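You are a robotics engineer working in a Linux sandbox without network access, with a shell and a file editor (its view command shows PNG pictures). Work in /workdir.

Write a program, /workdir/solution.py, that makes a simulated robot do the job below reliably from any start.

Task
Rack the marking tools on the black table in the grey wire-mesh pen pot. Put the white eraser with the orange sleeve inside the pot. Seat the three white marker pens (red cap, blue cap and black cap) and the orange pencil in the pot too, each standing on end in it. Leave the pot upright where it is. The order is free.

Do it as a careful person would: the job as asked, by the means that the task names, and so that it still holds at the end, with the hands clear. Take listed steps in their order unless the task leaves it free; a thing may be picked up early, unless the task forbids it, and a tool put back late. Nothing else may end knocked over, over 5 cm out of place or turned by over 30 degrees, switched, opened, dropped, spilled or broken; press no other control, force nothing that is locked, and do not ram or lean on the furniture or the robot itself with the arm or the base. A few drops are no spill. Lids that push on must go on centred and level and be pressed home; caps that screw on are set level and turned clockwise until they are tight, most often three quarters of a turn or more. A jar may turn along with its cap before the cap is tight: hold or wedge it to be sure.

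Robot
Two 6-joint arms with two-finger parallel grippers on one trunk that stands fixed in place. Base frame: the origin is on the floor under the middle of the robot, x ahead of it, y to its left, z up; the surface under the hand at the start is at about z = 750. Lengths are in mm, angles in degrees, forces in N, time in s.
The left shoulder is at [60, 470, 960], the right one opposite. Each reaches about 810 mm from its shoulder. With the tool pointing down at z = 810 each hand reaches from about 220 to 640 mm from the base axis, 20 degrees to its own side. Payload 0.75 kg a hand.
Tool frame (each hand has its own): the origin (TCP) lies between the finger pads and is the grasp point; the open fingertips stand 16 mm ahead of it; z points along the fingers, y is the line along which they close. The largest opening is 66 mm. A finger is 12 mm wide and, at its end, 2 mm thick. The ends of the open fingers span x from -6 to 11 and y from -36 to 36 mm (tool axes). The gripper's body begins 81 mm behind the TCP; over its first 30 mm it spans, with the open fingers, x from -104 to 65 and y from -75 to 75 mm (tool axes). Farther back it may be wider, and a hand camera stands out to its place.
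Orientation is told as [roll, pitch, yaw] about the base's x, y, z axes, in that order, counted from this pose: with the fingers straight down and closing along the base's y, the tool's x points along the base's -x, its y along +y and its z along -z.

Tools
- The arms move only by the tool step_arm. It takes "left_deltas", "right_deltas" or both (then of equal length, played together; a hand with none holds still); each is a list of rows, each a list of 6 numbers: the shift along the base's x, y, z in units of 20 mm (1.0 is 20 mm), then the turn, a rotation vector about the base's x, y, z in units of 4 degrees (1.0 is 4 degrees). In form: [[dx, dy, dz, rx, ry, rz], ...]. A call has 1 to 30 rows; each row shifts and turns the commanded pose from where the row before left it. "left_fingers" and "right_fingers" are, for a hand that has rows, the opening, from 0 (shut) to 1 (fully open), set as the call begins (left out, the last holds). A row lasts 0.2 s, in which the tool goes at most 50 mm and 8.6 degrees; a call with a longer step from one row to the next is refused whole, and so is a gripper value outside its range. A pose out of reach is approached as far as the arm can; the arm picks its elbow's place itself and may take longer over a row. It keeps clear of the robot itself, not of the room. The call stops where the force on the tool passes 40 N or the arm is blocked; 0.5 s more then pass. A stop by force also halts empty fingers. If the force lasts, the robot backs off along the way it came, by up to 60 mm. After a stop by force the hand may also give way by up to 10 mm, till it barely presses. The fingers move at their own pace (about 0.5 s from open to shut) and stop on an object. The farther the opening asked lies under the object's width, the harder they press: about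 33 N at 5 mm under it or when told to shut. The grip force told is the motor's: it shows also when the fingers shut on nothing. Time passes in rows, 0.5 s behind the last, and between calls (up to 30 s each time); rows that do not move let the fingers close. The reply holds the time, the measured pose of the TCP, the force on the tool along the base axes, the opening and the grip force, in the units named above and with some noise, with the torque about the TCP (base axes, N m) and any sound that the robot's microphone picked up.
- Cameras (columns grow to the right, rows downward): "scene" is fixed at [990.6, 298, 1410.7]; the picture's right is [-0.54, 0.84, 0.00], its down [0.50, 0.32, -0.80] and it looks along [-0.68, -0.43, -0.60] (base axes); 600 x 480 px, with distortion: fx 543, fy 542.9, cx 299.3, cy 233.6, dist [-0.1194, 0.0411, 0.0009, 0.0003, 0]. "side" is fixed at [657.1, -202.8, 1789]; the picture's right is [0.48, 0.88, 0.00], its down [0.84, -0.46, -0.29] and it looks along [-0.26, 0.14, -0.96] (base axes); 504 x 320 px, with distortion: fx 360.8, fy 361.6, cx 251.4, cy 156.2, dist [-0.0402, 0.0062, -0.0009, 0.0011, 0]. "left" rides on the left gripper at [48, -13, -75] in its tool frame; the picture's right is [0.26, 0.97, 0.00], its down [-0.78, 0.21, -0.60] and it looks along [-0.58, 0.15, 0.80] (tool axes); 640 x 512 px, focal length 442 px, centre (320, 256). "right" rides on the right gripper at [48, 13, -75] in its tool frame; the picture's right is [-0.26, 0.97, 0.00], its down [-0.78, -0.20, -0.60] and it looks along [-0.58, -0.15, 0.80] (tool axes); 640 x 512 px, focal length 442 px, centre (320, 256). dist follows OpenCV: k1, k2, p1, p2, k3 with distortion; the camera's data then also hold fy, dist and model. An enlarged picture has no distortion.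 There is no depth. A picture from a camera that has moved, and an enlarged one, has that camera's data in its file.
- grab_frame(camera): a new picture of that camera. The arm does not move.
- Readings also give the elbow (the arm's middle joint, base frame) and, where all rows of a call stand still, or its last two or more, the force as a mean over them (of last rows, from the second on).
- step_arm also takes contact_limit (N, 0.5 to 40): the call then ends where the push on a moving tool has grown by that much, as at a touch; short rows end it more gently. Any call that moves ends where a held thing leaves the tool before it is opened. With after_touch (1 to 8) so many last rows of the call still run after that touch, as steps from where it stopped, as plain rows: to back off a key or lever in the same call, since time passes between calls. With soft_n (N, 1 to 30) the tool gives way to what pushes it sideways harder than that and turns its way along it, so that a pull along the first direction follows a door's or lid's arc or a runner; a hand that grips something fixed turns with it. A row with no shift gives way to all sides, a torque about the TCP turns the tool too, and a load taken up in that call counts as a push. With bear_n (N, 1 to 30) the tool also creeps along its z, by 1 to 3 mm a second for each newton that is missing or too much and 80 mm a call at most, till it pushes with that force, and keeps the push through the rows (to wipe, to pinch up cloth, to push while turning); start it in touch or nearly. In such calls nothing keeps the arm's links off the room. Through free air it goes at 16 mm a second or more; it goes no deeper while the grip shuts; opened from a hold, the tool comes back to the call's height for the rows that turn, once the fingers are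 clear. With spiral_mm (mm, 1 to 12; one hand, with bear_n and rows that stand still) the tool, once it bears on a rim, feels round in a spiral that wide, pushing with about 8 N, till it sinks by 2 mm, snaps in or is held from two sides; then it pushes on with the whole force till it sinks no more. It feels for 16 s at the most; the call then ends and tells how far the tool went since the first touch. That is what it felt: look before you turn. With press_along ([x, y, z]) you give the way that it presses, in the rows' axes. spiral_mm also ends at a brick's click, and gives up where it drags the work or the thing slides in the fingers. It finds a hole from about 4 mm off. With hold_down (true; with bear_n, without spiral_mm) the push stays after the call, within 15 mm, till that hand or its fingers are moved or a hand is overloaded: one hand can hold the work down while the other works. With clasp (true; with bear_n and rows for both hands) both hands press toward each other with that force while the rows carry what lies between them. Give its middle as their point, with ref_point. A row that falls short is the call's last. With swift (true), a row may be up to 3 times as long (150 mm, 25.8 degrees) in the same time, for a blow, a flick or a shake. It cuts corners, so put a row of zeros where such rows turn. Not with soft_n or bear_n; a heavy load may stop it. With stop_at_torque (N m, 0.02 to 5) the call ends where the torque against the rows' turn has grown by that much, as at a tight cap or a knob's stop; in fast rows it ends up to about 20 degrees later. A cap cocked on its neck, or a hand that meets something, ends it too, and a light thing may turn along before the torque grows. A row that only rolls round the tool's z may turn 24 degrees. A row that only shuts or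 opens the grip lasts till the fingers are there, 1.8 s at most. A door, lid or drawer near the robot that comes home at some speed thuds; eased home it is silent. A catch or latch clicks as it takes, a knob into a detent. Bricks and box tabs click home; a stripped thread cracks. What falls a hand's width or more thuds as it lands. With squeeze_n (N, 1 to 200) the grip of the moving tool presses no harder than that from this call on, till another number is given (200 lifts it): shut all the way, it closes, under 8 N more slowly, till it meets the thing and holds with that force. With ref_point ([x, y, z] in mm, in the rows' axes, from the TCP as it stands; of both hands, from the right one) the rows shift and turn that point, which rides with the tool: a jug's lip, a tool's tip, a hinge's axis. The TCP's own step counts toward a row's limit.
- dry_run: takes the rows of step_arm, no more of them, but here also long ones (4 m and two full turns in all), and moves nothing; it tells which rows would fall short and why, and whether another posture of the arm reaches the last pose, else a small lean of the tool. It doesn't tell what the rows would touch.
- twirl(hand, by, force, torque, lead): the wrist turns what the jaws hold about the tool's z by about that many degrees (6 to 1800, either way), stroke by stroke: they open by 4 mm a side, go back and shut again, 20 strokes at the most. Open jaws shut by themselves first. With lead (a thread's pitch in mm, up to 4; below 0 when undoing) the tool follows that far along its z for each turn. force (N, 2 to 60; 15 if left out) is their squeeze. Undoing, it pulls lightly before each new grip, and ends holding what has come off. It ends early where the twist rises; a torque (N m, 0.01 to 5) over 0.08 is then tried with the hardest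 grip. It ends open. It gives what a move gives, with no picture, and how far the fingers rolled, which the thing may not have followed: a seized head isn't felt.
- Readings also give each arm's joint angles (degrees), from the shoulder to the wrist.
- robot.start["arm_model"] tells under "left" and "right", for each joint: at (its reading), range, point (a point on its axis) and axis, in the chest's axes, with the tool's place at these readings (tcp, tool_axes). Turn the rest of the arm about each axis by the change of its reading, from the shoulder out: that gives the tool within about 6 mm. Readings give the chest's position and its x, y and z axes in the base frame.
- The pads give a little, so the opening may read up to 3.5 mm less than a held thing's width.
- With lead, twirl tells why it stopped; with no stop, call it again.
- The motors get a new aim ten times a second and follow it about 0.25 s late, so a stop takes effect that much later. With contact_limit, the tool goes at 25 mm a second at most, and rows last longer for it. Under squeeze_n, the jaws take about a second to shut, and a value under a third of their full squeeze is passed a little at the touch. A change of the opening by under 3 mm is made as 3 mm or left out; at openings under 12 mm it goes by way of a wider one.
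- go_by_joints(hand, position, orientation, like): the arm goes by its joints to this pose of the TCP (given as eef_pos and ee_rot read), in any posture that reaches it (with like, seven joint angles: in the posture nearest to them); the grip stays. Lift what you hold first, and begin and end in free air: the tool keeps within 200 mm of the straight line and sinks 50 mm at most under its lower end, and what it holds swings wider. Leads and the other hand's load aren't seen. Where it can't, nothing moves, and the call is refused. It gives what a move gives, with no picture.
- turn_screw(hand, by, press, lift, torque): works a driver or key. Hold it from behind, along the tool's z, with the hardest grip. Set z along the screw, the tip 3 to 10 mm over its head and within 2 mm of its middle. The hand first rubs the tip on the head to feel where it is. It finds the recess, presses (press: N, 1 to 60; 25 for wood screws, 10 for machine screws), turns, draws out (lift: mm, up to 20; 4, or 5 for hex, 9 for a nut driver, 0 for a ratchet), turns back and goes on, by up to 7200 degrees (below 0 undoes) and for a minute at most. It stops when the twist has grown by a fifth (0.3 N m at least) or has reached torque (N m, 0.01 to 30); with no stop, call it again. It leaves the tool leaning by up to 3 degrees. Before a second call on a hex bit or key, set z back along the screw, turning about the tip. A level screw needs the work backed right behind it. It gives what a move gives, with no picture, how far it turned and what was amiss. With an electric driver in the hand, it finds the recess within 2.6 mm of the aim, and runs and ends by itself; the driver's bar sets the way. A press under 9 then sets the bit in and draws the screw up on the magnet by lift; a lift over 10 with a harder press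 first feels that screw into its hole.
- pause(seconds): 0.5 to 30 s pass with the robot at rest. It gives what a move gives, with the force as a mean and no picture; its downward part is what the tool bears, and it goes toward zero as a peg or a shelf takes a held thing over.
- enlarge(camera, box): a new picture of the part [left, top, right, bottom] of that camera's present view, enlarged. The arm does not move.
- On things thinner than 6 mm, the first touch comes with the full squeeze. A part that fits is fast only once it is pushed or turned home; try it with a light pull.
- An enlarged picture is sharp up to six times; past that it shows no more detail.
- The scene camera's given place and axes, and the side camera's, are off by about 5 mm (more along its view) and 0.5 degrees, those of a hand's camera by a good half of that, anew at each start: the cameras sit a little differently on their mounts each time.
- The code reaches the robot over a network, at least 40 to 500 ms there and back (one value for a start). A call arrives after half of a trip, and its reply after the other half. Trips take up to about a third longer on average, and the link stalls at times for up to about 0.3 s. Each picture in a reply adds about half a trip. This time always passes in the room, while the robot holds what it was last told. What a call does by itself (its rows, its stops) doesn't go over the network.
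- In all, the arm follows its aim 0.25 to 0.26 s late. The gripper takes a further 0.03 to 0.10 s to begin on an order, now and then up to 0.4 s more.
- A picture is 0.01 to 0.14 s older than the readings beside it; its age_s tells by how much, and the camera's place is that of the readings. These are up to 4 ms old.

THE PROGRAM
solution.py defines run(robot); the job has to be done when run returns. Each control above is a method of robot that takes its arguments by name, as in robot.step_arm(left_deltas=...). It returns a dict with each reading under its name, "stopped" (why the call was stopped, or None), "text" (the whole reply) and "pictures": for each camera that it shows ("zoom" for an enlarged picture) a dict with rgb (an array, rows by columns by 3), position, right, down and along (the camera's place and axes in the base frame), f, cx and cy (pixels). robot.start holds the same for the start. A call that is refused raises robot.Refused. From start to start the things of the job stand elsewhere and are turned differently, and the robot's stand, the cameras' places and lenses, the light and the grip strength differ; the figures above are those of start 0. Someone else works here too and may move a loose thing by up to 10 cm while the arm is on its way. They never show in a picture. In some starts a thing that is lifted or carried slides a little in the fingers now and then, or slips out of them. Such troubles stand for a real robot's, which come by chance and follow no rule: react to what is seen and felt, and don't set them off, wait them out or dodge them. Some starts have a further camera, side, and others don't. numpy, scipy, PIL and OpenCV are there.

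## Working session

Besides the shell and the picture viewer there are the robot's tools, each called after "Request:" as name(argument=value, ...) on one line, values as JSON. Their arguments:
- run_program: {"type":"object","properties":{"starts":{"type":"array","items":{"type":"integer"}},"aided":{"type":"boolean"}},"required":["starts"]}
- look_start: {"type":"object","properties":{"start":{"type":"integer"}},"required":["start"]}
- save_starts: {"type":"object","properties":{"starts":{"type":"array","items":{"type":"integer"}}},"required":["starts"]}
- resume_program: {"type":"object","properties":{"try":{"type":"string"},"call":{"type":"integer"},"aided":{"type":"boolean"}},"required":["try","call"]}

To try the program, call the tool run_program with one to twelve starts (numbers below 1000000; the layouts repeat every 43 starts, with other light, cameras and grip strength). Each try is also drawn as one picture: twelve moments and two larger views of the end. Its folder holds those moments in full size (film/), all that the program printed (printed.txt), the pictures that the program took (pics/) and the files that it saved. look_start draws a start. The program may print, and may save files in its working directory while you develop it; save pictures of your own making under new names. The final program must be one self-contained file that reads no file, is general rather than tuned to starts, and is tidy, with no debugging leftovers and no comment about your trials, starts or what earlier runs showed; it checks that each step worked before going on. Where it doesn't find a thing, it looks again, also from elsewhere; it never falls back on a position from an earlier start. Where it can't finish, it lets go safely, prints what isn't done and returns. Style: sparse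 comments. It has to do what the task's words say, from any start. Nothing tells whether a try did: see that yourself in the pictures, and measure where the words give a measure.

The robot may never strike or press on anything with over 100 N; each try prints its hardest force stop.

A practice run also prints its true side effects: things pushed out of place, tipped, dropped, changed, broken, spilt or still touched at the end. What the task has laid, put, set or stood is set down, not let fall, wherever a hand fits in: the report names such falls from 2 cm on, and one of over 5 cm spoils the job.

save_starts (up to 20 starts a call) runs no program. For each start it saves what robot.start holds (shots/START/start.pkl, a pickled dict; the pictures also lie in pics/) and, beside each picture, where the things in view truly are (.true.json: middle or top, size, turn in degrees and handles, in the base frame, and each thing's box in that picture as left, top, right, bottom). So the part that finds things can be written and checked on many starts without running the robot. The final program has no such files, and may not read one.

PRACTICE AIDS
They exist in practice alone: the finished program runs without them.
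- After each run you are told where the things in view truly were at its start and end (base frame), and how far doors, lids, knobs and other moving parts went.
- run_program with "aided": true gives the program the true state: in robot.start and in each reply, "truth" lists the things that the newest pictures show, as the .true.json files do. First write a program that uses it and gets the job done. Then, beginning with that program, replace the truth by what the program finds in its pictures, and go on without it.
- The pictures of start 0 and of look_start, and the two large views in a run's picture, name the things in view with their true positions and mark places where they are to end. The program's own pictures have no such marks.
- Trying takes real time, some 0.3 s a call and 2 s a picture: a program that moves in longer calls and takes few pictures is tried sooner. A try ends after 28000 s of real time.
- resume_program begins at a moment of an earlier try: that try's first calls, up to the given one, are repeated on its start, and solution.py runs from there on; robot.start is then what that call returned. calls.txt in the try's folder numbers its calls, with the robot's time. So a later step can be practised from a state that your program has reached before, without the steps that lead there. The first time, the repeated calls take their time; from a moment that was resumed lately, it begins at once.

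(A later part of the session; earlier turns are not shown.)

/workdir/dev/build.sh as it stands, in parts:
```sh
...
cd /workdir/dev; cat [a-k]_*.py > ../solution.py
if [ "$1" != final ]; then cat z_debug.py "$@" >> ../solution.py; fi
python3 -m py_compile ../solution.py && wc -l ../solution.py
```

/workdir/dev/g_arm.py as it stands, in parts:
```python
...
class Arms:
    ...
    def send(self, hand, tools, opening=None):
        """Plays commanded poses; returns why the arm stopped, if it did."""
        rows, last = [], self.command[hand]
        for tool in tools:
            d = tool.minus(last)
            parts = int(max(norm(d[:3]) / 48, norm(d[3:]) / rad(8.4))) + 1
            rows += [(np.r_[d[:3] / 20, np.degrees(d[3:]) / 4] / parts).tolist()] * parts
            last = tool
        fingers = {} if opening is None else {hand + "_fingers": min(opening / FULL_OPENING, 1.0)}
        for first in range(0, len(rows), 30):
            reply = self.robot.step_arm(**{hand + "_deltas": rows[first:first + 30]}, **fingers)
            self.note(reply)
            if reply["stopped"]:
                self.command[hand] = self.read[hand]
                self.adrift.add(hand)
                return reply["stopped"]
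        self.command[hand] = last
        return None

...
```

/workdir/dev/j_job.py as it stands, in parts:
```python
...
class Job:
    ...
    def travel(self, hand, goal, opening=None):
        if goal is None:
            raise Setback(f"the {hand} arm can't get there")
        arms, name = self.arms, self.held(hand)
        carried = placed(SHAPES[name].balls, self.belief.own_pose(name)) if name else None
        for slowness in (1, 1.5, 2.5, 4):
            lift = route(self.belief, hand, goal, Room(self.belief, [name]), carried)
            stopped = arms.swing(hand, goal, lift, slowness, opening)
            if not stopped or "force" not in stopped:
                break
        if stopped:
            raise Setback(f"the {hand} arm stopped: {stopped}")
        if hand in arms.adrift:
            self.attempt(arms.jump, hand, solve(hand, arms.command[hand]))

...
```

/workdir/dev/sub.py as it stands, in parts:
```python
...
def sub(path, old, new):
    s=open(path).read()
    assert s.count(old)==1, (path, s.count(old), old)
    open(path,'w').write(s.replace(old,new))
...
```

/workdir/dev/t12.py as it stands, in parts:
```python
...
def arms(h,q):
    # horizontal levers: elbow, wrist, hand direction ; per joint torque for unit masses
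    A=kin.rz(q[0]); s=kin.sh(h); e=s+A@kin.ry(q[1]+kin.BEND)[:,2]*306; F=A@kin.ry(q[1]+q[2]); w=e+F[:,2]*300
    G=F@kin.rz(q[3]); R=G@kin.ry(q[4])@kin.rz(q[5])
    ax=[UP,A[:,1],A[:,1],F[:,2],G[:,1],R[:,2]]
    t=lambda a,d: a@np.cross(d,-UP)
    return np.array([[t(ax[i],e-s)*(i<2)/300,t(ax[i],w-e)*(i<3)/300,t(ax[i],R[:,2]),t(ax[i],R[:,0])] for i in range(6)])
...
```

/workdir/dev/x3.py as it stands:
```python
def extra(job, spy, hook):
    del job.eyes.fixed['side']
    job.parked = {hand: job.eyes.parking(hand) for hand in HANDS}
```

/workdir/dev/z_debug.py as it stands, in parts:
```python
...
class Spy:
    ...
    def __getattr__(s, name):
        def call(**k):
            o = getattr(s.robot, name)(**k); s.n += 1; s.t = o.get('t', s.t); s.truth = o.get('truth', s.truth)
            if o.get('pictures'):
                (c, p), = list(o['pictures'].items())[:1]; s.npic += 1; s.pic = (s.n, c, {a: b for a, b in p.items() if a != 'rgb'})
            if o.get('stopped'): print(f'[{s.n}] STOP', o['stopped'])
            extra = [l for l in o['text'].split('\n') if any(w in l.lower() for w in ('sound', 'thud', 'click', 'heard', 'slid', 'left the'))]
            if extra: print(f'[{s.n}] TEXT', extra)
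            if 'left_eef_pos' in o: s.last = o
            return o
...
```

```bash
cd /workdir/dev; python3 - <<'EOF'
from sub import *
sub('g_arm.py','''            if reply["stopped"]:
                self.command[hand] = self.read[hand]
                self.adrift.add(hand)
                return reply["stopped"]
''','''            if reply["stopped"] or "out of reach" in reply["text"]:
                self.adrift.add(hand)
            if reply["stopped"]:
                self.command[hand] = self.read[hand]
                return reply["stopped"]
''')
sub('j_job.py','''        if hand in arms.adrift:
''','''        if hand in arms.adrift or np.abs(goal - self.belief.q[hand]).max() > rad(1.8):
''')
sub('z_debug.py',"for w in ('sound', 'thud', 'click', 'heard', 'slid', 'left the')","for w in ('sound', 'thud', 'click', 'heard', 'slid', 'left the', 'reach')")
EOF
./build.sh x3.py; cat brief.sh; cat i_plan.py
```

```text
2345 ../solution.py
#!/bin/bash
# brief.sh run : key events only
grep -vE '^\[[0-9]+\] (t=|go |travel|pursue)|^lay |^   TRUE|^(left|right|scene|side) ' /workdir/runs/$1/dbg.txt | cut -c1-${2:-150}


# ---------------------------------------------------------------- planning

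STAND_FRONT, STAND_TOP = 178, 845
AZIMUTHS = np.radians(np.arange(-165, 181, 15))
SAFE_LOW, SAFE_HIGH = vec(305, -400), vec(590, 300)

# Tilts, leans and skews of the tool on a lying thing.
USUAL_ANGLES = (0, 12, 24, 36, 47), (0, 8), (0, 20)
ALL_ANGLES = (0, 8, 16, 24, 32, 40, 45, 49, 52), (0, 6, 12, 16), (0, 10, 20, 30, 38)


class Room:
    """What the hands have to keep clear of."""

    def __init__(self, belief, skip=(), bumps=()):
        self.pot = belief.pose("pot").p if "pot" in belief.base else None
        self.balls = np.vstack([*belief.balls(skip).values(), *bumps, NO_BALL])

    def gap(self, balls, table=True):
        (x, y, z), r = balls[:, :3].T, balls[:, 3]
        gaps = [np.maximum(x - STAND_FRONT, z - STAND_TOP),
                np.maximum(np.hypot(x - 60, np.abs(y) - 470) - 100, z - 1000),
                (cdist(balls[:, :3], self.balls[:, :3]) - self.balls[:, 3]).min(1)]
        if table:
            gaps.append(z - TABLE)
        if self.pot is not None:
            gaps.append(wall_gap(x - self.pot[0], y - self.pot[1], z))
        return float((np.min(gaps, 0) - r).min())

    def veiled(self, eye, points):
        """The share of these points on the table that the eye sees only through the pot."""
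        if self.pot is None or not len(points):
            return 0.0
        t = np.linspace(0, POT.height / (eye[2] - TABLE), 12)[:, None, None]
        return (norm((points + t * (eye - points) - self.pot)[..., :2], axis=2) < POT.radius + 5).any(0).mean()

    def arm_gap(self, hand, q, tool, carried=None):
        balls = [finger_balls(FULL_OPENING), body_balls(hand)] + ([] if carried is None else [carried])
        return self.gap(np.vstack([placed(np.vstack(balls), tool), link_balls(hand, q)]))


def wall_gap(x, y, z):
    across = np.hypot(x, y) - (POT.radius + POT.inner) / 2
    return np.hypot(across, np.maximum(z - TABLE - POT.height + 1.7, 0)) - 1.8


def route(belief, hand, goal, room, carried=None):
    """How far the shoulder has to rise on the way to a posture."""
    start, ts = belief.q[hand], np.linspace(0, 1, 25)
    best = (-math.inf, 0)
    for lift in np.radians([0, 5, 10, 16, 24, 34, 46]):
        path = [between(start, goal, lift, t) for t in ts]
        gaps = np.array([room.arm_gap(hand, q, belief.tool(hand, q=q), carried) for q in path])
        wanted = np.minimum(35, np.minimum(gaps[0] - 4 + 150 * ts, gaps[-1] - 4 + 150 * (1 - ts)))
        best = max(best, (min((gaps - wanted).min(), 0), -lift))
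        if best[0] >= 0:
            break
    return -best[1]


def viewpoint(belief, hand, target, azimuth, tilt, distance, rolled=False, watched=()):
    """The posture nearest to the wished one from which the hand's camera sees a target past the fingers."""
    best, room = (math.inf, None), Room(belief)
    for turn in np.radians([0, 20, -20, 45, -45, 75, -75, 110, -110, 150, -150]):
        for more in np.radians([0, 15, -20, 30, 45]):
            for farther in (0, 50, 110, 190):
                R = pointing(azimuth + turn, tilt + more) @ rot_z(math.pi * rolled)
                ray = vec(48, 0, -75) + (distance + farther) * vec(-0.4, 0, 0.92)
                tool = Pose(target - R @ ray, R)
                q = belief.joints(hand, tool)
                cost = abs(turn) + 1.5 * abs(more) + farther / 120 + awkwardness(q)
                cost += 4 * room.veiled(tool(vec(48, 0, -75)), watched)
                if cost < best[0] and room.arm_gap(hand, q, tool) > 45:
                    best = (cost, q)
    return best[1]


def grip_width(name, grip):
    return 2 * float(SHAPES[name].half @ np.abs(grip.R[1]))


def squared(grip):
    """The grip as the closing fingers leave it: centred and flat against the pads."""
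    k = 1 + np.argmax(np.abs(grip.R[1, 1:]))
    turn = turn_between(grip.R[:, k] * np.sign(grip.R[1, k]), vec(0, 1, 0))
    turned = Pose(PINCH, rot_of(turn)) @ grip.moved(-PINCH)
    return Pose(turned.p * (1, 0, 1), turned.R)


def foot_of(name, grip):
    """The free end of a held thing and the direction from it to the fingers, in the tool frame."""
    back = grip.R[:, 0] * -math.copysign(1, grip.p @ grip.R[:, 0])
    return grip.p - back * SHAPES[name].length / 2, back


def slant_of(name, grip):
    back = foot_of(name, grip)[1]
    return math.atan2(back[0], -back[2])


class Grasp:
    """The pose of a thing in the tool frame as the fingers reach it, and where it is to go next."""

    def __init__(self, name, grip, cost, goal, opening=None):
        self.name, self.grip, self.cost, self.goal = name, grip, cost, goal
        self.width = grip_width(name, squared(grip))
        self.opening = opening or self.width + 16

    def tool(self, pose):
        return pose @ self.grip.inv()


def side_grasp(name, pose, cost, goal, end, tilt, inset, rolled=False, lean=0, skew=0):
    """The tool points along a lying thing, or skew to it, with its fingertips on the table at inset from one end."""
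    along = -end * unit(pose.R[:, 0] * (1, 1, 0))
    across, ahead, sine = np.cross(UP, along), bearing(heading(along) + rad(skew)), math.sin(rad(skew))
    width, height = 2 * SHAPES[name].half @ np.abs(across @ pose.R), 2 * (pose.p[2] - TABLE)
    rear = height * (1 if name == "eraser" else 0.75) * math.tan(rad(tilt + (20 if rolled else 13)))
    front = 11 * math.cos(rad(tilt))
    opening = (width + 16 - max(abs(skew) / 7, abs(lean) / 3) + (rear + front) * abs(sine)) / math.cos(rad(skew))
    rise = (opening + width) / 2 * math.sin(rad(abs(lean))) / (0.45 * height)
    leaning = rot_of(ahead * rad(lean))
    R = leaning @ pointing(heading(ahead), rad(tilt)) @ rot_z(math.pi * rolled)
    spot = pose.p - along * (SHAPES[name].length / 2 - inset) + across * sine * (rear - front) / 2
    tool = Pose(spot - R @ vec(-3 if rolled else 8, 0, 16), R)
    tool = tool.moved(leaning[:, 2] * (TABLE - placed(finger_points(opening), tool)[:, 2].min()) / leaning[2, 2])
    holds = rise < (1.5 if name == "eraser" else 1) and opening <= FULL_OPENING
    cost += 1.5 * rise ** 3 + (skew / 30) ** 2 if holds else math.inf
    return Grasp(name, tool.inv() @ pose, cost, goal, opening)


def top_grips(name, pose, tilts):
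    """Grips from above on a thing that stands, across the eraser's thin side; each with its tilt and cost."""
    foot, top = ends(name, pose)
    inset = 9 if name == "eraser" else 22 if name == "pencil" and pose.R[2, 0] > 0 else 14
    upright = rot_of(turn_between(UP, top - foot))
    for turn, tilt, rolled in itertools.product(range(0, 360, 180 if name == "eraser" else 45), tilts, (0, 1)):
        R = upright @ pointing(heading(pose.R[:, 1]) + rad(turn), rad(tilt)) @ rot_z(math.pi * rolled)
        tool = Pose(top - inset * unit(top - foot) - R @ vec(2.5, 0, 16), R)
        yield tool.inv() @ pose, tilt, 0.3 * rolled + 6 * abs(R[2, 1])


def onward_grasps(name, pose):
    """Grasps by one end, from which a thing goes into the pot or, if it is the lying eraser, onto its end."""
    if on_end(pose):
        return [Grasp(name, grip, cost, "pot") for grip, _, cost in top_grips(name, pose, (16, 8, 23, 0, 31, 40))]
    if name == "eraser":
        return [side_grasp(name, pose, abs(tilt - 42) / 30, "stand", end, tilt, 9)
                for end in (1, -1) for tilt in (42, 48, 35)]
    return [side_grasp(name, pose, abs(tilt - 40) / 60, "pot", end, tilt, 22 if name == "pencil" and end > 0 else 13)
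            for end in (1, -1) for tilt in (40, 47, 32, 24)]


def relay_grasps(name, pose, tilts, leans, skews):
    """Grasps that serve only to lay a thing down in a handier place."""
    if on_end(pose):
        return [Grasp(name, grip, cost + tilt / 60, "stand" if name == "eraser" else "lay")
                for grip, tilt, cost in top_grips(name, pose, tilts)]
    middle = SHAPES[name].length / 2
    leans, skews = ({sign * angle for angle in angles for sign in (1, -1)} for angles in (leans, skews))
    ways = itertools.product((1, -1), tilts, (middle, 0.3 * middle + 2), (False, True), leans, skews)
    return [side_grasp(name, pose, 0.3 * rolled + 0.4 * (inset < middle) + abs(tilt - 12) / 80, "lay",
                       end, tilt, inset, rolled, lean, skew)
            for end, tilt, inset, rolled, lean, skew in ways if abs(skew) < 2 * inset]


class Placing:
    """Where a held thing is set down, along which line it comes, and how far it keeps aside at the rim."""

    def __init__(self, cost=math.inf, pose=None, way=UP, goal="pot", aside=0 * UP):
        self.cost, self.pose, self.way, self.goal, self.aside = cost, pose, way, goal, aside

    def tool(self, grip, height=0.0):
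        return (self.pose @ grip.inv()).moved(self.way * height / self.way[2] + self.aside * (height > 60))


def line_gaps(room, feet, leans, radius):
    """The room about pens that stand at these places from the pot's middle, with these slopes."""
    near = room.balls[norm(room.balls[:, :2] - room.pot[:2], axis=1) < 70] - (*room.pot[:2], FLOOR, 0)
    gap = POT.inner - radius - np.maximum(norm(feet, axis=1), norm(feet + leans * (POT.height - POT.floor), axis=1))
    feet, ways = np.c_[feet, 0 * gap], unit(np.c_[leans + 0 * feet, 0 * gap + 1])
    for ball in near:
        gap = np.minimum(gap, norm(np.cross(ball[:3] - feet, ways), axis=1) - ball[3] - radius)
    return gap


def free_lines(name, room, later):
    """Feet on the pot's floor and directions along which a pen goes in, with their costs."""
    r, depth = SHAPES[name].radius, POT.height - POT.floor
    spots = grid(32.5, 2.5)
    upright = line_gaps(room, spots, 0, r)
    spots = spots[(upright > min(upright.max() - 2, -6)) & (norm(spots, axis=1) < POT.inner - r - 0.5)]
    leans = np.array([(0, 0)] + [math.tan(rad(lean)) * bearing(rad(a))[:2]
                                 for lean in (4, 8, 12, 16) for a in range(0, 360, 30)])
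    cost = np.zeros(len(spots))
    if later:
        others = grid(25, 5)
        others = others[norm(others, axis=1) < 26]
        kept = np.minimum(line_gaps(room, others, 0, 9), (cdist(spots, others) - 18) / 3)
        if later > 1:
            kept = np.minimum(np.minimum(kept[:, :, None], kept[:, None]), (cdist(others, others) - 18) / 3).max(2)
        cost = 0.2 * np.maximum(5.5 - kept.max(1), 0) ** 2
    feet, cost, leans = np.repeat(spots, len(leans), 0), np.repeat(cost, len(leans)), np.tile(leans, (len(spots), 1))
    gap, steep, top = line_gaps(room, feet, leans, r), norm(leans, axis=1), feet + leans * depth
    ahead = (top * unit(leans)).sum(1)
    topple = np.sqrt(np.maximum(ahead ** 2 + (POT.inner - r) ** 2 - (top ** 2).sum(1), 0)) - ahead
    if name == "pencil":
        cost += np.where(steep > 0.1, 0.06 * topple + 1 - ahead / (norm(top, axis=1) + 1), 3)
    else:
        cost += np.where(steep > 0.1, 1 + 0.06 * topple, 8 * steep)
    cost += 0.25 * np.maximum(5.5 - gap, 0) ** 2
    if later:
        shoulder = min(SHOULDER.values(), key=lambda s: norm(s - room.pot))
        cost += 0.04 * (25 - feet @ unit(unit((room.pot - shoulder)[:2]) + (0.5, 0)))
    order = np.argsort(cost)
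    kinds = np.c_[np.round(feet / 7.5), np.round(top / 12)][order]
    order = order[np.sort(np.unique(kinds, axis=0, return_index=True)[1])][:120]
    return [(cost[k] - cost.min(), vec(*(feet[k] + room.pot[:2]), FLOOR), unit(np.r_[leans[k], 1]))
            for k in order if gap[k] > min(gap.max() - 2, 0.5)]


class Planner:
    """Chooses grasps and placings for one thing, as the room stands now."""

    def __init__(self, eyes, name, bumps):
        self.belief, self.name, self.room = eyes.belief, name, Room(eyes.belief, [name], bumps)
        self.bare, self.clear, self.known = eyes.bare, eyes.clear, {}
        later = sum("marker" in other and other not in eyes.racked and other != name for other in TOOLS)
        self.lines = None if name == "eraser" else free_lines(name, self.room, later)

    def hand_cost(self, hand, tool, opening, way=UP, rises=(0, 25, 60)):
        """Awkwardness and closeness to other things, in a pose and on the way down to it."""
        tools = [tool.moved(rise * way) for rise in rises]
        joints, cost = [], 0.0
        for raised in tools:
            joints.append(self.belief.joints(hand, raised))
            cost += awkwardness(joints[-1]) * 1.4 / len(rises)
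            if cost == math.inf:
                return cost
        fingers = finger_points(opening)
        roomy = 6 if norm((tool.p - self.room.pot)[:2]) < 50 else 12
        for raised, q in zip(tools, joints):
            tips = self.room.gap(placed(fingers, raised), table=False)
            if tips <= 1.5:
                return math.inf
            body = self.room.gap(np.vstack([placed(body_balls(hand), raised), link_balls(hand, q)]))
            if body < 6:
                return math.inf
            cost += max(0, 1 - tips / roomy) + max(0, 1 - body / 20)
        low = placed(fingers, tool)
        low = low[low[:, 2] < TABLE + 9]
        return cost + (3 * max(0, 1 - self.clear(low).min() / 8) if len(low) else 0)

    def eraser_into_pot(self, hand, grip):
        """The eraser stays upright while the fingers take it as far down as they fit."""
        opening = grip_width("eraser", grip) + 5
        foot, back = foot_of("eraser", grip)
        R = pointing(0, slant_of("eraser", grip)) @ rot_z(math.pi)
        R = rot_of(turn_between(R @ back, UP)) @ R
        points = placed(np.vstack([finger_points(opening), placed(Eraser.balls, grip)]), Pose(-R @ foot, R))
        options = {}
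        for x, y in grid(24, 1.5)[np.abs(grid(24, 1.5)[:, 1]) < 5]:
            for drop in range(0, 43, 3):
                across, z = np.hypot(points[:, 0] + x, points[:, 1] + y), points[:, 2] + FLOOR + drop
                outside = (across > POT.inner) & (z < TABLE + POT.height)
                gap = (np.where(outside, -9, wall_gap(across, 0, z)) - points[:, 3]).min()
                if gap > 1.6:
                    cost = drop / 4 + 0.25 * max(4 - gap, 0) ** 2 + (20 - abs(x)) / 25
                    options.setdefault((x // 8, drop // 9), []).append((cost, x, y, drop))
        best = Placing()
        for cost, x, y, drop in sorted(map(min, options.values())):
            slope = np.clip(R[0, 2] / R[2, 2], (-17 - x) / POT.height, (17 - x) / POT.height)
            for azimuth in AZIMUTHS if best.pose is None else ():
                tool = Pose(self.room.pot * (1, 1, 0), rot_z(azimuth)) @ Pose(vec(x, y, FLOOR + drop) - R @ foot, R)
                way = unit(slope * bearing(azimuth) + UP)
                total = cost + self.hand_cost(hand, tool, opening, way, (0, 15, 135))
                swept = np.vstack([placed(Eraser.balls, (tool @ grip).moved(rise * way)) for rise in (0, 60)])
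                if total < best.cost and depths(swept, self.room.balls).max() < -1:
                    best = Placing(total, tool @ grip, way)
        return best

    def pen_into_pot(self, hand, grip):
        foot, back = foot_of(self.name, grip)
        options = []
        for azimuth in AZIMUTHS:
            R = pointing(azimuth, slant_of(self.name, grip)) @ rot_z(math.pi)
            tools = [Pose(self.room.pot + 60 * UP + x * bearing(azimuth) - R @ foot, R) for x in (0, -25)]
            if min(awkwardness(self.belief.joints(hand, tool)) for tool in tools) < 3:
                options += [(cost + drop / 6, R, spot + way * drop, way)
                            for cost, spot, way in self.lines for drop in (0, 7, 14)]
        best = Placing()
        for cost, R, spot, way in sorted(options, key=lambda entry: entry[0]):
            if cost > best.cost - 0.1:
                break
            R = rot_of(turn_between(R @ back, way)) @ R
            tool = Pose(spot - R @ foot, R)
            cost += self.hand_cost(hand, tool, grip_width(self.name, grip) + 8, way, (0, 25, 150))
            if cost < best.cost:
                shifts, radius = grid(8, 1), SHAPES[self.name].radius
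                gaps = line_gaps(self.room, (spot - self.room.pot)[:2] + shifts, way[:2] / way[2], radius)
                aside = shifts[np.argmax(np.minimum(gaps, 11) - 0.1 * norm(shifts, axis=1))]
                best = Placing(cost, tool @ grip, way, aside=np.r_[aside, 0])
        return best

    def onto_table(self, hand, grip, goal):
        """A bare spot from which the thing is easily taken further, lying or standing."""
        name, slant = self.name, slant_of(self.name, grip)
        if goal == "stand":
            R = pointing(0, slant) @ rot_z(math.pi)
        else:
            R = pointing(0, -slant % math.pi - math.pi / 2)
        rest = resting(name, Pose(R=R @ grip.R))
        if name != "eraser":
            rest = Pose(rest.p, rot_of(turn_between(R @ grip.R[:, 0], rest.R[:, 0])) @ R @ grip.R)
        opening = grip_width(name, grip) + 10
        rest = rest.moved(UP * max(0, TABLE - 1 - placed(finger_points(opening), rest @ grip.inv())[:, 2].min()))
        spots = grid(420, 30) + (450, 0)
        spots = spots[((spots > SAFE_LOW) & (spots < SAFE_HIGH)).all(1)]
        options, here = [], self.belief.pose(name).p
        for azimuth in AZIMUTHS:
            balls = placed(SHAPES[name].balls, Pose(R=rot_z(azimuth) @ rest.R))[:, :2] + spots[:, None]
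            others = cdist(balls.reshape(-1, 2), self.room.balls[:, :2]).min(1).reshape(len(spots), -1) - 9
            margin = np.min([self.bare(balls), others, norm(balls - self.room.pot[:2], axis=2) - POT.radius - 15,
                             np.minimum(balls - SAFE_LOW, SAFE_HIGH - balls).min(2) + 40], (0, 2)) - SHAPES[name].radius
            cost = 2.5 * np.maximum(1 - margin / 45, 0) + norm(spots - here[:2], axis=1) / 400
            options += [(c, azimuth, *spot) for c, spot in zip(cost[margin > 14], spots[margin > 14])]
        best, nexts = Placing(), onward_grasps(name, resting(name, rest))
        least = min(grasp.cost + self.onward_cost(taker, grasp, True) for taker in HANDS for grasp in nexts)
        tried = 0
        for cost, azimuth, x, y in sorted(options):
            if cost + least > best.cost - 0.5 - tried / 100 or least == math.inf:
                break
            pose = Pose((x, y, 0), rot_z(azimuth)) @ rest
            cost += self.hand_cost(hand, pose @ grip.inv(), opening)
            if cost < best.cost:
                tried += 1
                cost += self.best_grasp(resting(name, pose), nexts, best.cost - cost, rough=True)[0]
                if cost < best.cost:
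                    best = Placing(cost, pose, UP, goal)
        return best

    def placing(self, hand, grip, goal):
        if goal != "pot":
            return self.onto_table(hand, grip, goal)
        return self.eraser_into_pot(hand, grip) if self.name == "eraser" else self.pen_into_pot(hand, grip)

    def onward_cost(self, hand, grasp, rough):
        grip = squared(grasp.grip)
        if grasp.goal != "pot" and rough:
            distances = {side: norm(self.room.pot - SHOULDER[side]) for side in HANDS}
            return 1 + min((distances[hand] - min(distances.values())) / 25, 2)
        if grasp.goal != "pot":
            return self.placing(hand, grip, grasp.goal).cost
        key = (hand, *np.round(foot_of(self.name, grip)[0]))
            self.known[key] = self.placing(hand, grip, "pot").cost

    def best_grasp(self, pose, grasps, bound=math.inf, rough=False, tries=8):
        options = [(grasp.cost + self.hand_cost(hand, grasp.tool(pose), grasp.opening), hand, grasp)
                   for hand in HANDS for grasp in grasps if grasp.cost < bound]
        best, balls = (math.inf, None, None), SHAPES[self.name].balls
        gap = min(self.room.gap(placed(balls, pose), table=False), 5)
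        for cost, hand, grasp in sorted(options, key=lambda entry: entry[0]):
            if cost >= min(best[0], bound) or tries <= 0 and best[1]:
                break
            if self.room.gap(placed(balls, grasp.tool(pose) @ squared(grasp.grip)), table=False) < gap - 3:
                continue
            tries -= 1
            cost += self.onward_cost(hand, grasp, rough)
            if cost < best[0]:
                best = (cost, hand, grasp)
        return best

    def grasp(self, failed, relays):
        """The hand and the grasp, if any, that bring the thing into the pot most surely; failed grasps are shunned."""
        pose = self.belief.pose(self.name)

        def fresh(grasps):
            for grasp in grasps:
                grasp.cost += 2 * sum(not differs(grasp.tool(pose), other, 20, 29) for other in failed)
            return grasps

        direct = fresh(onward_grasps(self.name, pose))
        cost, hand, grasp = self.best_grasp(pose, direct, tries=2 if direct[0].goal != "pot" else 8)
        detour = 2.5 + 3 * relays
        for tolerable, angles in ((1, USUAL_ANGLES), (5, ALL_ANGLES)):
            if cost > detour + tolerable:
                other = self.best_grasp(pose, fresh(relay_grasps(self.name, pose, *angles)), cost - detour, tries=1)
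                if other[0] + detour < cost:
                    cost, hand, grasp = other[0] + detour, *other[1:]
        return hand, grasp
```

Request:
run_program(starts=[228257,799936,836869,76425,146508,648942,648445,139664,2861,915785,175571,304358], aided=true)

```text
start 228257: the program ran to its end; ended at 655 s after 349 calls; force stops 0; side effects: none; picture: runs/025_start228257/film.png
truly, at the start (base frame, mm): eraser middle [583.0, 157.0, 756.0], turned 41.0 degrees; pen pot middle [456.0, 128.0, 799.0], turned -123.0 degrees; marker pen middle [597.0, 320.0, 759.0], turned 161.0 degrees; marker pen middle [389.0, 291.0, 759.0], turned 161.0 degrees; marker pen middle [303.0, -92.0, 759.0], turned -7.0 degrees; orange pencil middle [307.0, 65.0, 753.0], turned -53.0 degrees; white tailor's chalk middle [300.0, -29.0, 753.0], turned -90.0 degrees
truly, at the end (base frame, mm): eraser middle [453.0, 112.0, 785.0], turned -146.0 degrees; pen pot middle [453.0, 127.0, 799.0], turned -123.0 degrees; marker pen middle [472.0, 117.0, 821.0], turned -99.0 degrees; marker pen middle [472.0, 143.0, 821.0], turned -123.0 degrees; marker pen middle [430.0, 122.0, 821.0], turned 33.0 degrees; orange pencil middle [447.0, 98.0, 817.0], turned -22.0 degrees
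cpu 90 calls 349 pictures 109 attempts {'eraser': 3, 'pencil': 1, 'red

start 799936: the program ran to its end; ended at 718 s after 326 calls; force stops 0; side effects: none; picture: runs/025_start799936/film.png
truly, at the start (base frame, mm): eraser middle [383.0, 111.0, 756.0], turned -160.0 degrees; pen pot middle [532.0, 161.0, 799.0], turned 104.0 degrees; marker pen middle [414.0, 331.0, 759.0], turned -91.0 degrees; marker pen middle [281.0, 327.0, 759.0], turned -84.0 degrees; marker pen middle [403.0, -124.0, 759.0], turned -112.0 degrees; orange pencil middle [373.0, 196.0, 753.0], turned -143.0 degrees; white tailor's chalk middle [250.0, -39.0, 753.0], turned -90.0 degrees
truly, at the end (base frame, mm): eraser middle [539.0, 156.0, 785.0], turned -55.0 degrees; pen pot middle [532.0, 161.0, 799.0], turned 104.0 degrees; marker pen middle [552.0, 174.0, 821.0], turned -94.0 degrees; marker pen middle [526.0, 137.0, 821.0], turned 3.0 degrees; marker pen middle [511.0, 171.0, 821.0], turned -84.0 degrees; orange pencil middle [528.0, 189.0, 818.0], turned 78.0 degrees; narrow cloth offcut middle [615.0, -379.0, 751.0], its own corners [[545.0, -325.0, 751.0], [599.0, -428.0, 752.0], [682.0, -399.0, 750.0], [684.0, -345.0, 762.0]], 100% lying open
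cpu 92 calls 326 pictures 101 attempts {'eraser': 3, 'pencil': 1, 'red

start 836869: the program ran to its end; ended at 601 s after 331 calls; force stops 0; side effects: none; picture: runs/025_start836869/film.png
truly, at the start (base frame, mm): eraser middle [532.0, 120.0, 756.0], turned -24.0 degrees; pen pot middle [569.0, 245.0, 799.0], turned -97.0 degrees; marker pen middle [452.0, 356.0, 759.0], turned -86.0 degrees; marker pen middle [243.0, 350.0, 759.0], turned 81.0 degrees; marker pen middle [434.0, 87.0, 759.0], turned -85.0 degrees; orange pencil middle [350.0, 197.0, 753.0], turned -41.0 degrees; narrow cloth offcut middle [665.0, -329.0, 751.0], its own corners [[595.0, -275.0, 751.0], [649.0, -378.0, 752.0], [732.0, -349.0, 750.0], [734.0, -295.0, 762.0]], 100% lying open; curl of ravelled yarn middle [702.0, -303.0, 755.0], its own corners [[703.0, -291.0, 753.0], [689.0, -304.0, 751.0], [698.0, -314.0, 755.0], [720.0, -305.0, 760.0]], 100% lying open
truly, at the end (base frame, mm): eraser middle [587.0, 246.0, 785.0], turned 121.0 degrees; pen pot middle [573.0, 245.0, 799.0], turned -99.0 degrees; marker pen middle [590.0, 225.0, 821.0], turned -79.0 degrees; marker pen middle [578.0, 267.0, 821.0], turned -87.0 degrees; marker pen middle [553.0, 241.0, 821.0], turned 6.0 degrees; orange pencil middle [569.0, 219.0, 817.0], turned 80.0 degrees
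the eraser isn't where it was | cpu 90 calls 331 pictures 100 attempts {'eraser': 4, 'pencil': 2, 'red

start 76425: the program ran to its end; ended at 620 s after 305 calls; force stops 0; side effects: none; picture: runs/025_start76425/film.png
truly, at the start (base frame, mm): eraser middle [420.0, -127.0, 756.0], turned -152.0 degrees; pen pot middle [500.0, 35.0, 799.0], turned -54.0 degrees; marker pen middle [601.0, 77.0, 759.0], turned 72.0 degrees; marker pen middle [441.0, 196.0, 759.0], turned -124.0 degrees; marker pen middle [417.0, -251.0, 759.0], turned 135.0 degrees; orange pencil middle [387.0, 31.0, 753.0], turned -130.0 degrees; white tailor's chalk middle [350.0, -146.0, 753.0], turned -90.0 degrees
truly, at the end (base frame, mm): eraser middle [514.0, 54.0, 785.0], turned -24.0 degrees; pen pot middle [500.0, 35.0, 799.0], turned -54.0 degrees; marker pen middle [517.0, 26.0, 821.0], turned -68.0 degrees; marker pen middle [496.0, 13.0, 821.0], turned -5.0 degrees; marker pen middle [479.0, 48.0, 821.0], turned 18.0 degrees; orange pencil middle [472.0, 31.0, 818.0], turned 176.0 degrees; white tailor's chalk middle [350.0, -146.0, 753.0], turned -90.0 degrees
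cpu 89 calls 305 pictures 89 attempts {'eraser': 3, 'pencil': 1, 'red

start 146508: the program ran to its end; ended at 663 s after 324 calls; force stops 0; side effects: none; picture: runs/025_start146508/film.png
truly, at the start (base frame, mm): eraser middle [383.0, 111.0, 756.0], turned -161.0 degrees; pen pot middle [532.0, 161.0, 799.0], turned 104.0 degrees; marker pen middle [414.0, 331.0, 759.0], turned -91.0 degrees; marker pen middle [281.0, 327.0, 759.0], turned -84.0 degrees; marker pen middle [403.0, -124.0, 759.0], turned -112.0 degrees; orange pencil middle [373.0, 196.0, 753.0], turned -143.0 degrees; white tailor's chalk middle [250.0, -39.0, 753.0], turned -90.0 degrees
truly, at the end (base frame, mm): eraser middle [540.0, 161.0, 785.0], turned -68.0 degrees; pen pot middle [532.0, 162.0, 799.0], turned 105.0 degrees; marker pen middle [547.0, 183.0, 821.0], turned -95.0 degrees; marker pen middle [534.0, 140.0, 821.0], turned -103.0 degrees; marker pen middle [518.0, 177.0, 821.0], turned 3.0 degrees; orange pencil middle [507.0, 155.0, 817.0], turned -151.0 degrees; narrow cloth offcut middle [615.0, -379.0, 751.0], its own corners [[544.0, -325.0, 751.0], [599.0, -428.0, 752.0], [682.0, -399.0, 750.0], [684.0, -345.0, 762.0]], 100% lying open
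cpu 96 calls 324 pictures 99 attempts {'eraser': 3, 'pencil': 1, 'red

start 648942: the program ran to its end; ended at 524 s after 263 calls; force stops 0; side effects: none; picture: runs/025_start648942/film.png
truly, at the start (base frame, mm): eraser middle [403.0, 86.0, 756.0], turned -169.0 degrees; pen pot middle [537.0, 149.0, 799.0], turned -130.0 degrees; marker pen middle [564.0, 346.0, 759.0], turned 141.0 degrees; marker pen middle [326.0, 352.0, 759.0], turned -105.0 degrees; marker pen middle [359.0, -111.0, 759.0], turned 145.0 degrees; orange pencil middle [266.0, 91.0, 753.0], turned 24.0 degrees; white tailor's chalk middle [300.0, -36.0, 753.0], turned -90.0 degrees
truly, at the end (base frame, mm): eraser middle [543.0, 146.0, 785.0], turned -98.0 degrees; pen pot middle [538.0, 149.0, 799.0], turned -130.0 degrees; marker pen middle [557.0, 163.0, 821.0], turned -85.0 degrees; marker pen middle [538.0, 128.0, 821.0], turned 3.0 degrees; marker pen middle [524.0, 166.0, 821.0], turned -86.0 degrees; orange pencil middle [512.0, 150.0, 817.0], turned 179.0 degrees
cpu 76 calls 263 pictures 82 attempts {'eraser': 2, 'pencil': 1, 'red

start 648445: the program ran to its end; ended at 634 s after 319 calls; force stops 0; side effects: none; picture: runs/025_start648445/film.png
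truly, at the start (base frame, mm): eraser middle [385.0, -333.0, 756.0], turned 95.0 degrees; pen pot middle [450.0, -180.0, 799.0], turned -90.0 degrees; marker pen middle [601.0, 50.0, 759.0], turned 59.0 degrees; marker pen middle [422.0, 70.0, 759.0], turned 166.0 degrees; marker pen middle [270.0, -428.0, 759.0], turned -90.0 degrees; orange pencil middle [325.0, -83.0, 753.0], turned 94.0 degrees; white tailor's chalk middle [300.0, -380.0, 753.0], turned -90.0 degrees; narrow cloth offcut middle [665.0, -379.0, 751.0], its own corners [[594.0, -325.0, 751.0], [649.0, -428.0, 752.0], [732.0, -399.0, 750.0], [734.0, -345.0, 762.0]], 100% lying open
truly, at the end (base frame, mm): eraser middle [456.0, -176.0, 785.0], turned 112.0 degrees; pen pot middle [450.0, -180.0, 799.0], turned -90.0 degrees; marker pen middle [470.0, -195.0, 821.0], turned -100.0 degrees; marker pen middle [445.0, -157.0, 821.0], turned -71.0 degrees; marker pen middle [432.0, -196.0, 821.0], turned -26.0 degrees; orange pencil middle [426.0, -170.0, 817.0], turned 147.0 degrees; white tailor's chalk middle [300.0, -380.0, 753.0], turned -90.0 degrees
the red marker isn't where it was | [153] TEXT ['stopped in row 9 (right hand): the held thing left the to | the right arm stopped: stopped in row 9 (right hand): the held thing l | cpu 97 calls 319 pictures 91 attempts {'eraser': 2, 'pencil': 1, 'red

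start 139664: the program ran to its end; ended at 717 s after 316 calls; force stops 0; side effects: none; picture: runs/025_start139664/film.png
truly, at the start (base frame, mm): eraser middle [585.0, -126.0, 756.0], turned 102.0 degrees; pen pot middle [500.0, -124.0, 799.0], turned -90.0 degrees; marker pen middle [499.0, 140.0, 759.0], turned -84.0 degrees; marker pen middle [400.0, -8.0, 759.0], turned 167.0 degrees; marker pen middle [492.0, -416.0, 759.0], turned 19.0 degrees; orange pencil middle [360.0, -92.0, 753.0], turned 20.0 degrees; white tailor's chalk middle [350.0, -324.0, 753.0], turned -90.0 degrees
truly, at the end (base frame, mm): eraser middle [500.0, -121.0, 785.0], turned 120.0 degrees; pen pot middle [498.0, -124.0, 799.0], turned -89.0 degrees; marker pen middle [492.0, -100.0, 822.0], turned -145.0 degrees; marker pen middle [522.0, -131.0, 821.0], turned 79.0 degrees; marker pen middle [490.0, -144.0, 821.0], turned -3.0 degrees; orange pencil middle [480.0, -110.0, 815.0], turned -87.0 degrees; white tailor's chalk middle [350.0, -324.0, 753.0], turned -90.0 degrees
the eraser isn't where it was | cpu 94 calls 316 pictures 102 attempts {'eraser': 3, 'pencil': 1, 'red

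start 2861: the program ran to its end; ended at 725 s after 372 calls; force stops 0; side effects: none; picture: runs/025_start2861/film.png
truly, at the start (base frame, mm): eraser middle [488.0, -127.0, 756.0], turned -162.0 degrees; pen pot middle [519.0, 162.0, 799.0], turned -10.0 degrees; marker pen middle [632.0, 258.0, 759.0], turned -23.0 degrees; marker pen middle [252.0, 142.0, 759.0], turned -101.0 degrees; marker pen middle [464.0, -232.0, 759.0], turned -136.0 degrees; orange pencil middle [339.0, -11.0, 753.0], turned 114.0 degrees; white tailor's chalk middle [300.0, -129.0, 753.0], turned -90.0 degrees
truly, at the end (base frame, mm): eraser middle [533.0, 157.0, 785.0], turned 14.0 degrees; pen pot middle [520.0, 163.0, 799.0], turned -10.0 degrees; marker pen middle [538.0, 181.0, 821.0], turned -120.0 degrees; marker pen middle [517.0, 142.0, 821.0], turned -6.0 degrees; marker pen middle [510.0, 177.0, 821.0], turned 3.0 degrees; orange pencil middle [500.0, 149.0, 816.0], turned 29.0 degrees; white tailor's chalk middle [300.0, -129.0, 753.0], turned -90.0 degrees
the red marker isn't where it was | cpu 121 calls 372 pictures 108 attempts {'eraser': 4, 'pencil': 1, 're

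start 915785: the program ran to its end; ended at 640 s after 339 calls; force stops 0; side effects: none; picture: runs/025_start915785/film.png
truly, at the start (base frame, mm): eraser middle [420.0, -127.0, 756.0], turned -152.0 degrees; pen pot middle [500.0, 35.0, 799.0], turned -54.0 degrees; marker pen middle [601.0, 77.0, 759.0], turned 72.0 degrees; marker pen middle [441.0, 196.0, 759.0], turned -124.0 degrees; marker pen middle [417.0, -251.0, 759.0], turned 135.0 degrees; orange pencil middle [387.0, 31.0, 753.0], turned -130.0 degrees; white tailor's chalk middle [350.0, -146.0, 753.0], turned -90.0 degrees
truly, at the end (base frame, mm): eraser middle [513.0, 50.0, 785.0], turned 152.0 degrees; pen pot middle [500.0, 35.0, 799.0], turned -54.0 degrees; marker pen middle [518.0, 26.0, 821.0], turned -50.0 degrees; marker pen middle [494.0, 11.0, 821.0], turned -6.0 degrees; marker pen middle [484.0, 48.0, 821.0], turned 18.0 degrees; orange pencil middle [473.0, 30.0, 817.0], turned 163.0 degrees; white tailor's chalk middle [350.0, -146.0, 753.0], turned -90.0 degrees
the eraser isn't where it was | cpu 110 calls 339 pictures 105 attempts {'eraser': 4, 'pencil': 1, 're

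start 175571: the program ran to its end; ended at 570 s after 307 calls; force stops 0; side effects: none; picture: runs/025_start175571/film.png
truly, at the start (base frame, mm): eraser middle [503.0, 48.0, 756.0], turned 143.0 degrees; pen pot middle [486.0, 239.0, 799.0], turned 14.0 degrees; marker pen middle [543.0, 408.0, 759.0], turned -88.0 degrees; marker pen middle [397.0, 365.0, 759.0], turned 147.0 degrees; marker pen middle [383.0, -48.0, 759.0], turned 88.0 degrees; orange pencil middle [267.0, 274.0, 753.0], turned -127.0 degrees; narrow cloth offcut middle [665.0, -279.0, 751.0], its own corners [[595.0, -225.0, 751.0], [649.0, -328.0, 752.0], [732.0, -299.0, 750.0], [734.0, -245.0, 762.0]], 100% lying open
truly, at the end (base frame, mm): eraser middle [493.0, 228.0, 785.0], turned 46.0 degrees; pen pot middle [486.0, 239.0, 799.0], turned 14.0 degrees; marker pen middle [509.0, 242.0, 821.0], turned -108.0 degrees; marker pen middle [490.0, 264.0, 821.0], turned -105.0 degrees; marker pen middle [465.0, 244.0, 821.0], turned 5.0 degrees; orange pencil middle [466.0, 219.0, 817.0], turned 71.0 degrees
cpu 98 calls 307 pictures 100 attempts {'eraser': 3, 'pencil': 1, 'red

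start 304358: the program ran to its end; ended at 719 s after 317 calls; force stops 1, the hardest at 40 N; side effects: none; picture: runs/025_start304358/film.png
truly, at the start (base frame, mm): eraser middle [384.0, 100.0, 756.0], turned 107.0 degrees; pen pot middle [442.0, 229.0, 799.0], turned -52.0 degrees; marker pen middle [559.0, 375.0, 759.0], turned 29.0 degrees; marker pen middle [312.0, 354.0, 759.0], turned -42.0 degrees; marker pen middle [510.0, -37.0, 759.0], turned -112.0 degrees; orange pencil middle [302.0, 207.0, 753.0], turned 117.0 degrees; white tailor's chalk middle [300.0, 15.0, 753.0], turned -90.0 degrees
truly, at the end (base frame, mm): eraser middle [448.0, 241.0, 785.0], turned 161.0 degrees; pen pot middle [446.0, 231.0, 799.0], turned -51.0 degrees; marker pen middle [469.0, 233.0, 821.0], turned -125.0 degrees; marker pen middle [457.0, 212.0, 821.0], turned 47.0 degrees; marker pen middle [429.0, 241.0, 821.0], turned -123.0 degrees; orange pencil middle [426.0, 212.0, 817.0], turned 63.0 degrees
cpu 91 calls 317 pictures 93 attempts {'eraser': 2, 'pencil': 1, 'red
```

```bash
cd /workdir/runs; for r in 836869 139664 2861 915785 648445; do echo "#### $r"; grep -B5 -A5 "isn't where" 025_start$r/dbg.txt | cut -c1-190; done
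```

```text
#### 836869
[51] t=122 left: era[0.8 0.3 0. ] m0.68; pot[-0.2  0.7 -0.3] m0.49
[52] travel left [-45.  40.  82.  39.  40. -70.] err 0.2
[53] go [517. 119. 828.] miss 1.8 off [-1.2  0.3 -2.2] w 38.0 F [12.9, -11.6, -4.0]
[54] t=127 left: 
[55] t=127 scene: bla[ 2.4  0.  -0.1] m0.73; pot[-0.3  0.7 -0.3] m0.39
the eraser isn't where it was
!!!!! RECOVER 55
[57] go [517. 119. 828.] miss 0.3 off [-0.1  0.2 -0.2] w 38.0 F [0.7, -0.7, -7.9]
===== eraser
[59] travel left [  8. -25. 128.   0.  77.   0.] err 0.3
[60] t=138 scene: bla[ 2.4 -0.  -0.1] m0.73; blu[-2.8 -1.3  0. ] m0.89; pen[-3.   2.1  0.6] m0.76; pot[-1.2  0.1 -0.3] m0.55; red[ 0.5 -0.2  0.1] m0.87
#### 139664
[25] t=94 right: era[3.3 2.3 0.1] m0.79; pot[ 3.   1.2 -0.2] m0.30; red[4.7 2.1 0. ] m0.42
[26] travel right [ 19.  61.  44.  43.  72. -93.] err 0.8
[27] go [ 594. -150.  827.] miss 1.2 off [ 0.4  1.1 -0.1] w 38.2 F [29.9, 10.1, -5.6]
[28] t=100 right: blu[ 3.8 -0.  -0. ] m0.34; red[4.5 1.7 0. ] m0.73
[29] t=100 scene: pot[ 3.5  2.  -0.2] m0.26
the eraser isn't where it was
!!!!! RECOVER 29
[32] go [ 594. -150.  827.] miss 1.6 off [-0.3  0.  -2.6] w 38.2 F [30.3, 10.7, -6.8]
===== eraser
[34] travel right [ -8. -25. 128.   0.  77.  -0.] err 0.8
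[35] t=115 scene: bla[ 4.1  4.6 -0. ] m0.84; blu[4.3 0.7 0. ] m0.84; pen[5.1 2.2 0.6] m0.78; pot[ 3.4  1.7 -0.2] m0.37; red[4.7 2.7 0. ] m0.93
#### 2861
[160] t=363 left: red[ 4.  -1.2  0.2] m0.82
[161] travel left [-20.  34.  89.   0.  31.   2.] err 0.4
[162] go [586. 277. 828.] miss 1.3 off [ 0.9 -0.9  0.1] w 34.0 F [4.4, -2.3, 5.1]
[163] t=367 left: 
[164] t=367 scene: pot[ 3.4 -3.2 -0.6] m0.68
the red marker isn't where it was
!!!!! RECOVER 164
[166] go [586. 277. 828.] miss 2.0 off [-1.4  0.9 -1.5] w 34.0 F [8.1, -3.4, -4.9]
===== red marker
[168] travel left [  8. -25. 128.   0.  77.   0.] err 0.4
[169] t=376 scene: bla[ 4.3 -1.7 -0.1] m0.78; blu[ 6.1 -2.3 -0. ] m0.86; pen[ 4.  -0.9  0.6] m0.89; pot[ 2.  -3.  -0.6] m0.48
#### 915785
[24] go [ 429. -127.  827.] miss 1.7 off [-1.4  0.9 -0.8] w 38.1 F [-12.6, -11.3, 1.5]
[25] t=94 right: era[ 4.9 -2.   0.1] m0.78
[26] go [ 429. -127.  785.] miss 1.5 off [1.4 0.1 0.8] w 38.1 F [2.9, 3.2, 5.9]
[27] t=96 right: 
[28] t=96 scene: bla[ 4.1 -2.4  0. ] m0.67; pot[ 5.7 -3.5 -0.3] m0.09
the eraser isn't where it was
!!!!! RECOVER 28
[31] go [ 429. -127.  827.] miss 1.4 off [-1.1  0.2 -1.4] w 38.1 F [-1.9, -2.6, -9.7]
===== eraser
[32] travel right [ -8. -25. 128.   0.  77.  -0.] err 0.4
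[33] t=108 scene: bla[ 4.1 -2.4  0. ] m0.79; blu[ 8.1 -4.   0. ] m0.76; pen[ 3.4 -8.3  0.6] m0.77; pot[ 5.7 -4.  -0.3] m0.46; red[ 4.7 -4.   0.1] m0.89
#### 648445
[78] t=178 right: red[-0.9  0.6  0.1] m0.90
[79] travel right [ 38.  57.  50.  24.  37. -34.] err 0.4
[80] go [570.   0. 827.] miss 0.4 off [-0.2 -0.1 -0.5] w 33.8 F [-19.8, -15.0, 4.8]
lay red marker [609.6  57.5 759.4]
[81] t=181 right: red[-23.6 -34.8   0. ] m0.43
the red marker isn't where it was
!!!!! RECOVER 81
[84] go [570.   0. 827.] miss 1.1 off [0.9 0.2 0.8] w 33.8 F [18.1, 14.3, -8.1]
===== red marker
plan right cost 2.1 pot slant 43 tool [578.   5. 767.] az 59 cpu 40
[85] travel right [ 37.  43.  57.  12.  57. -25.] err 0.6
```

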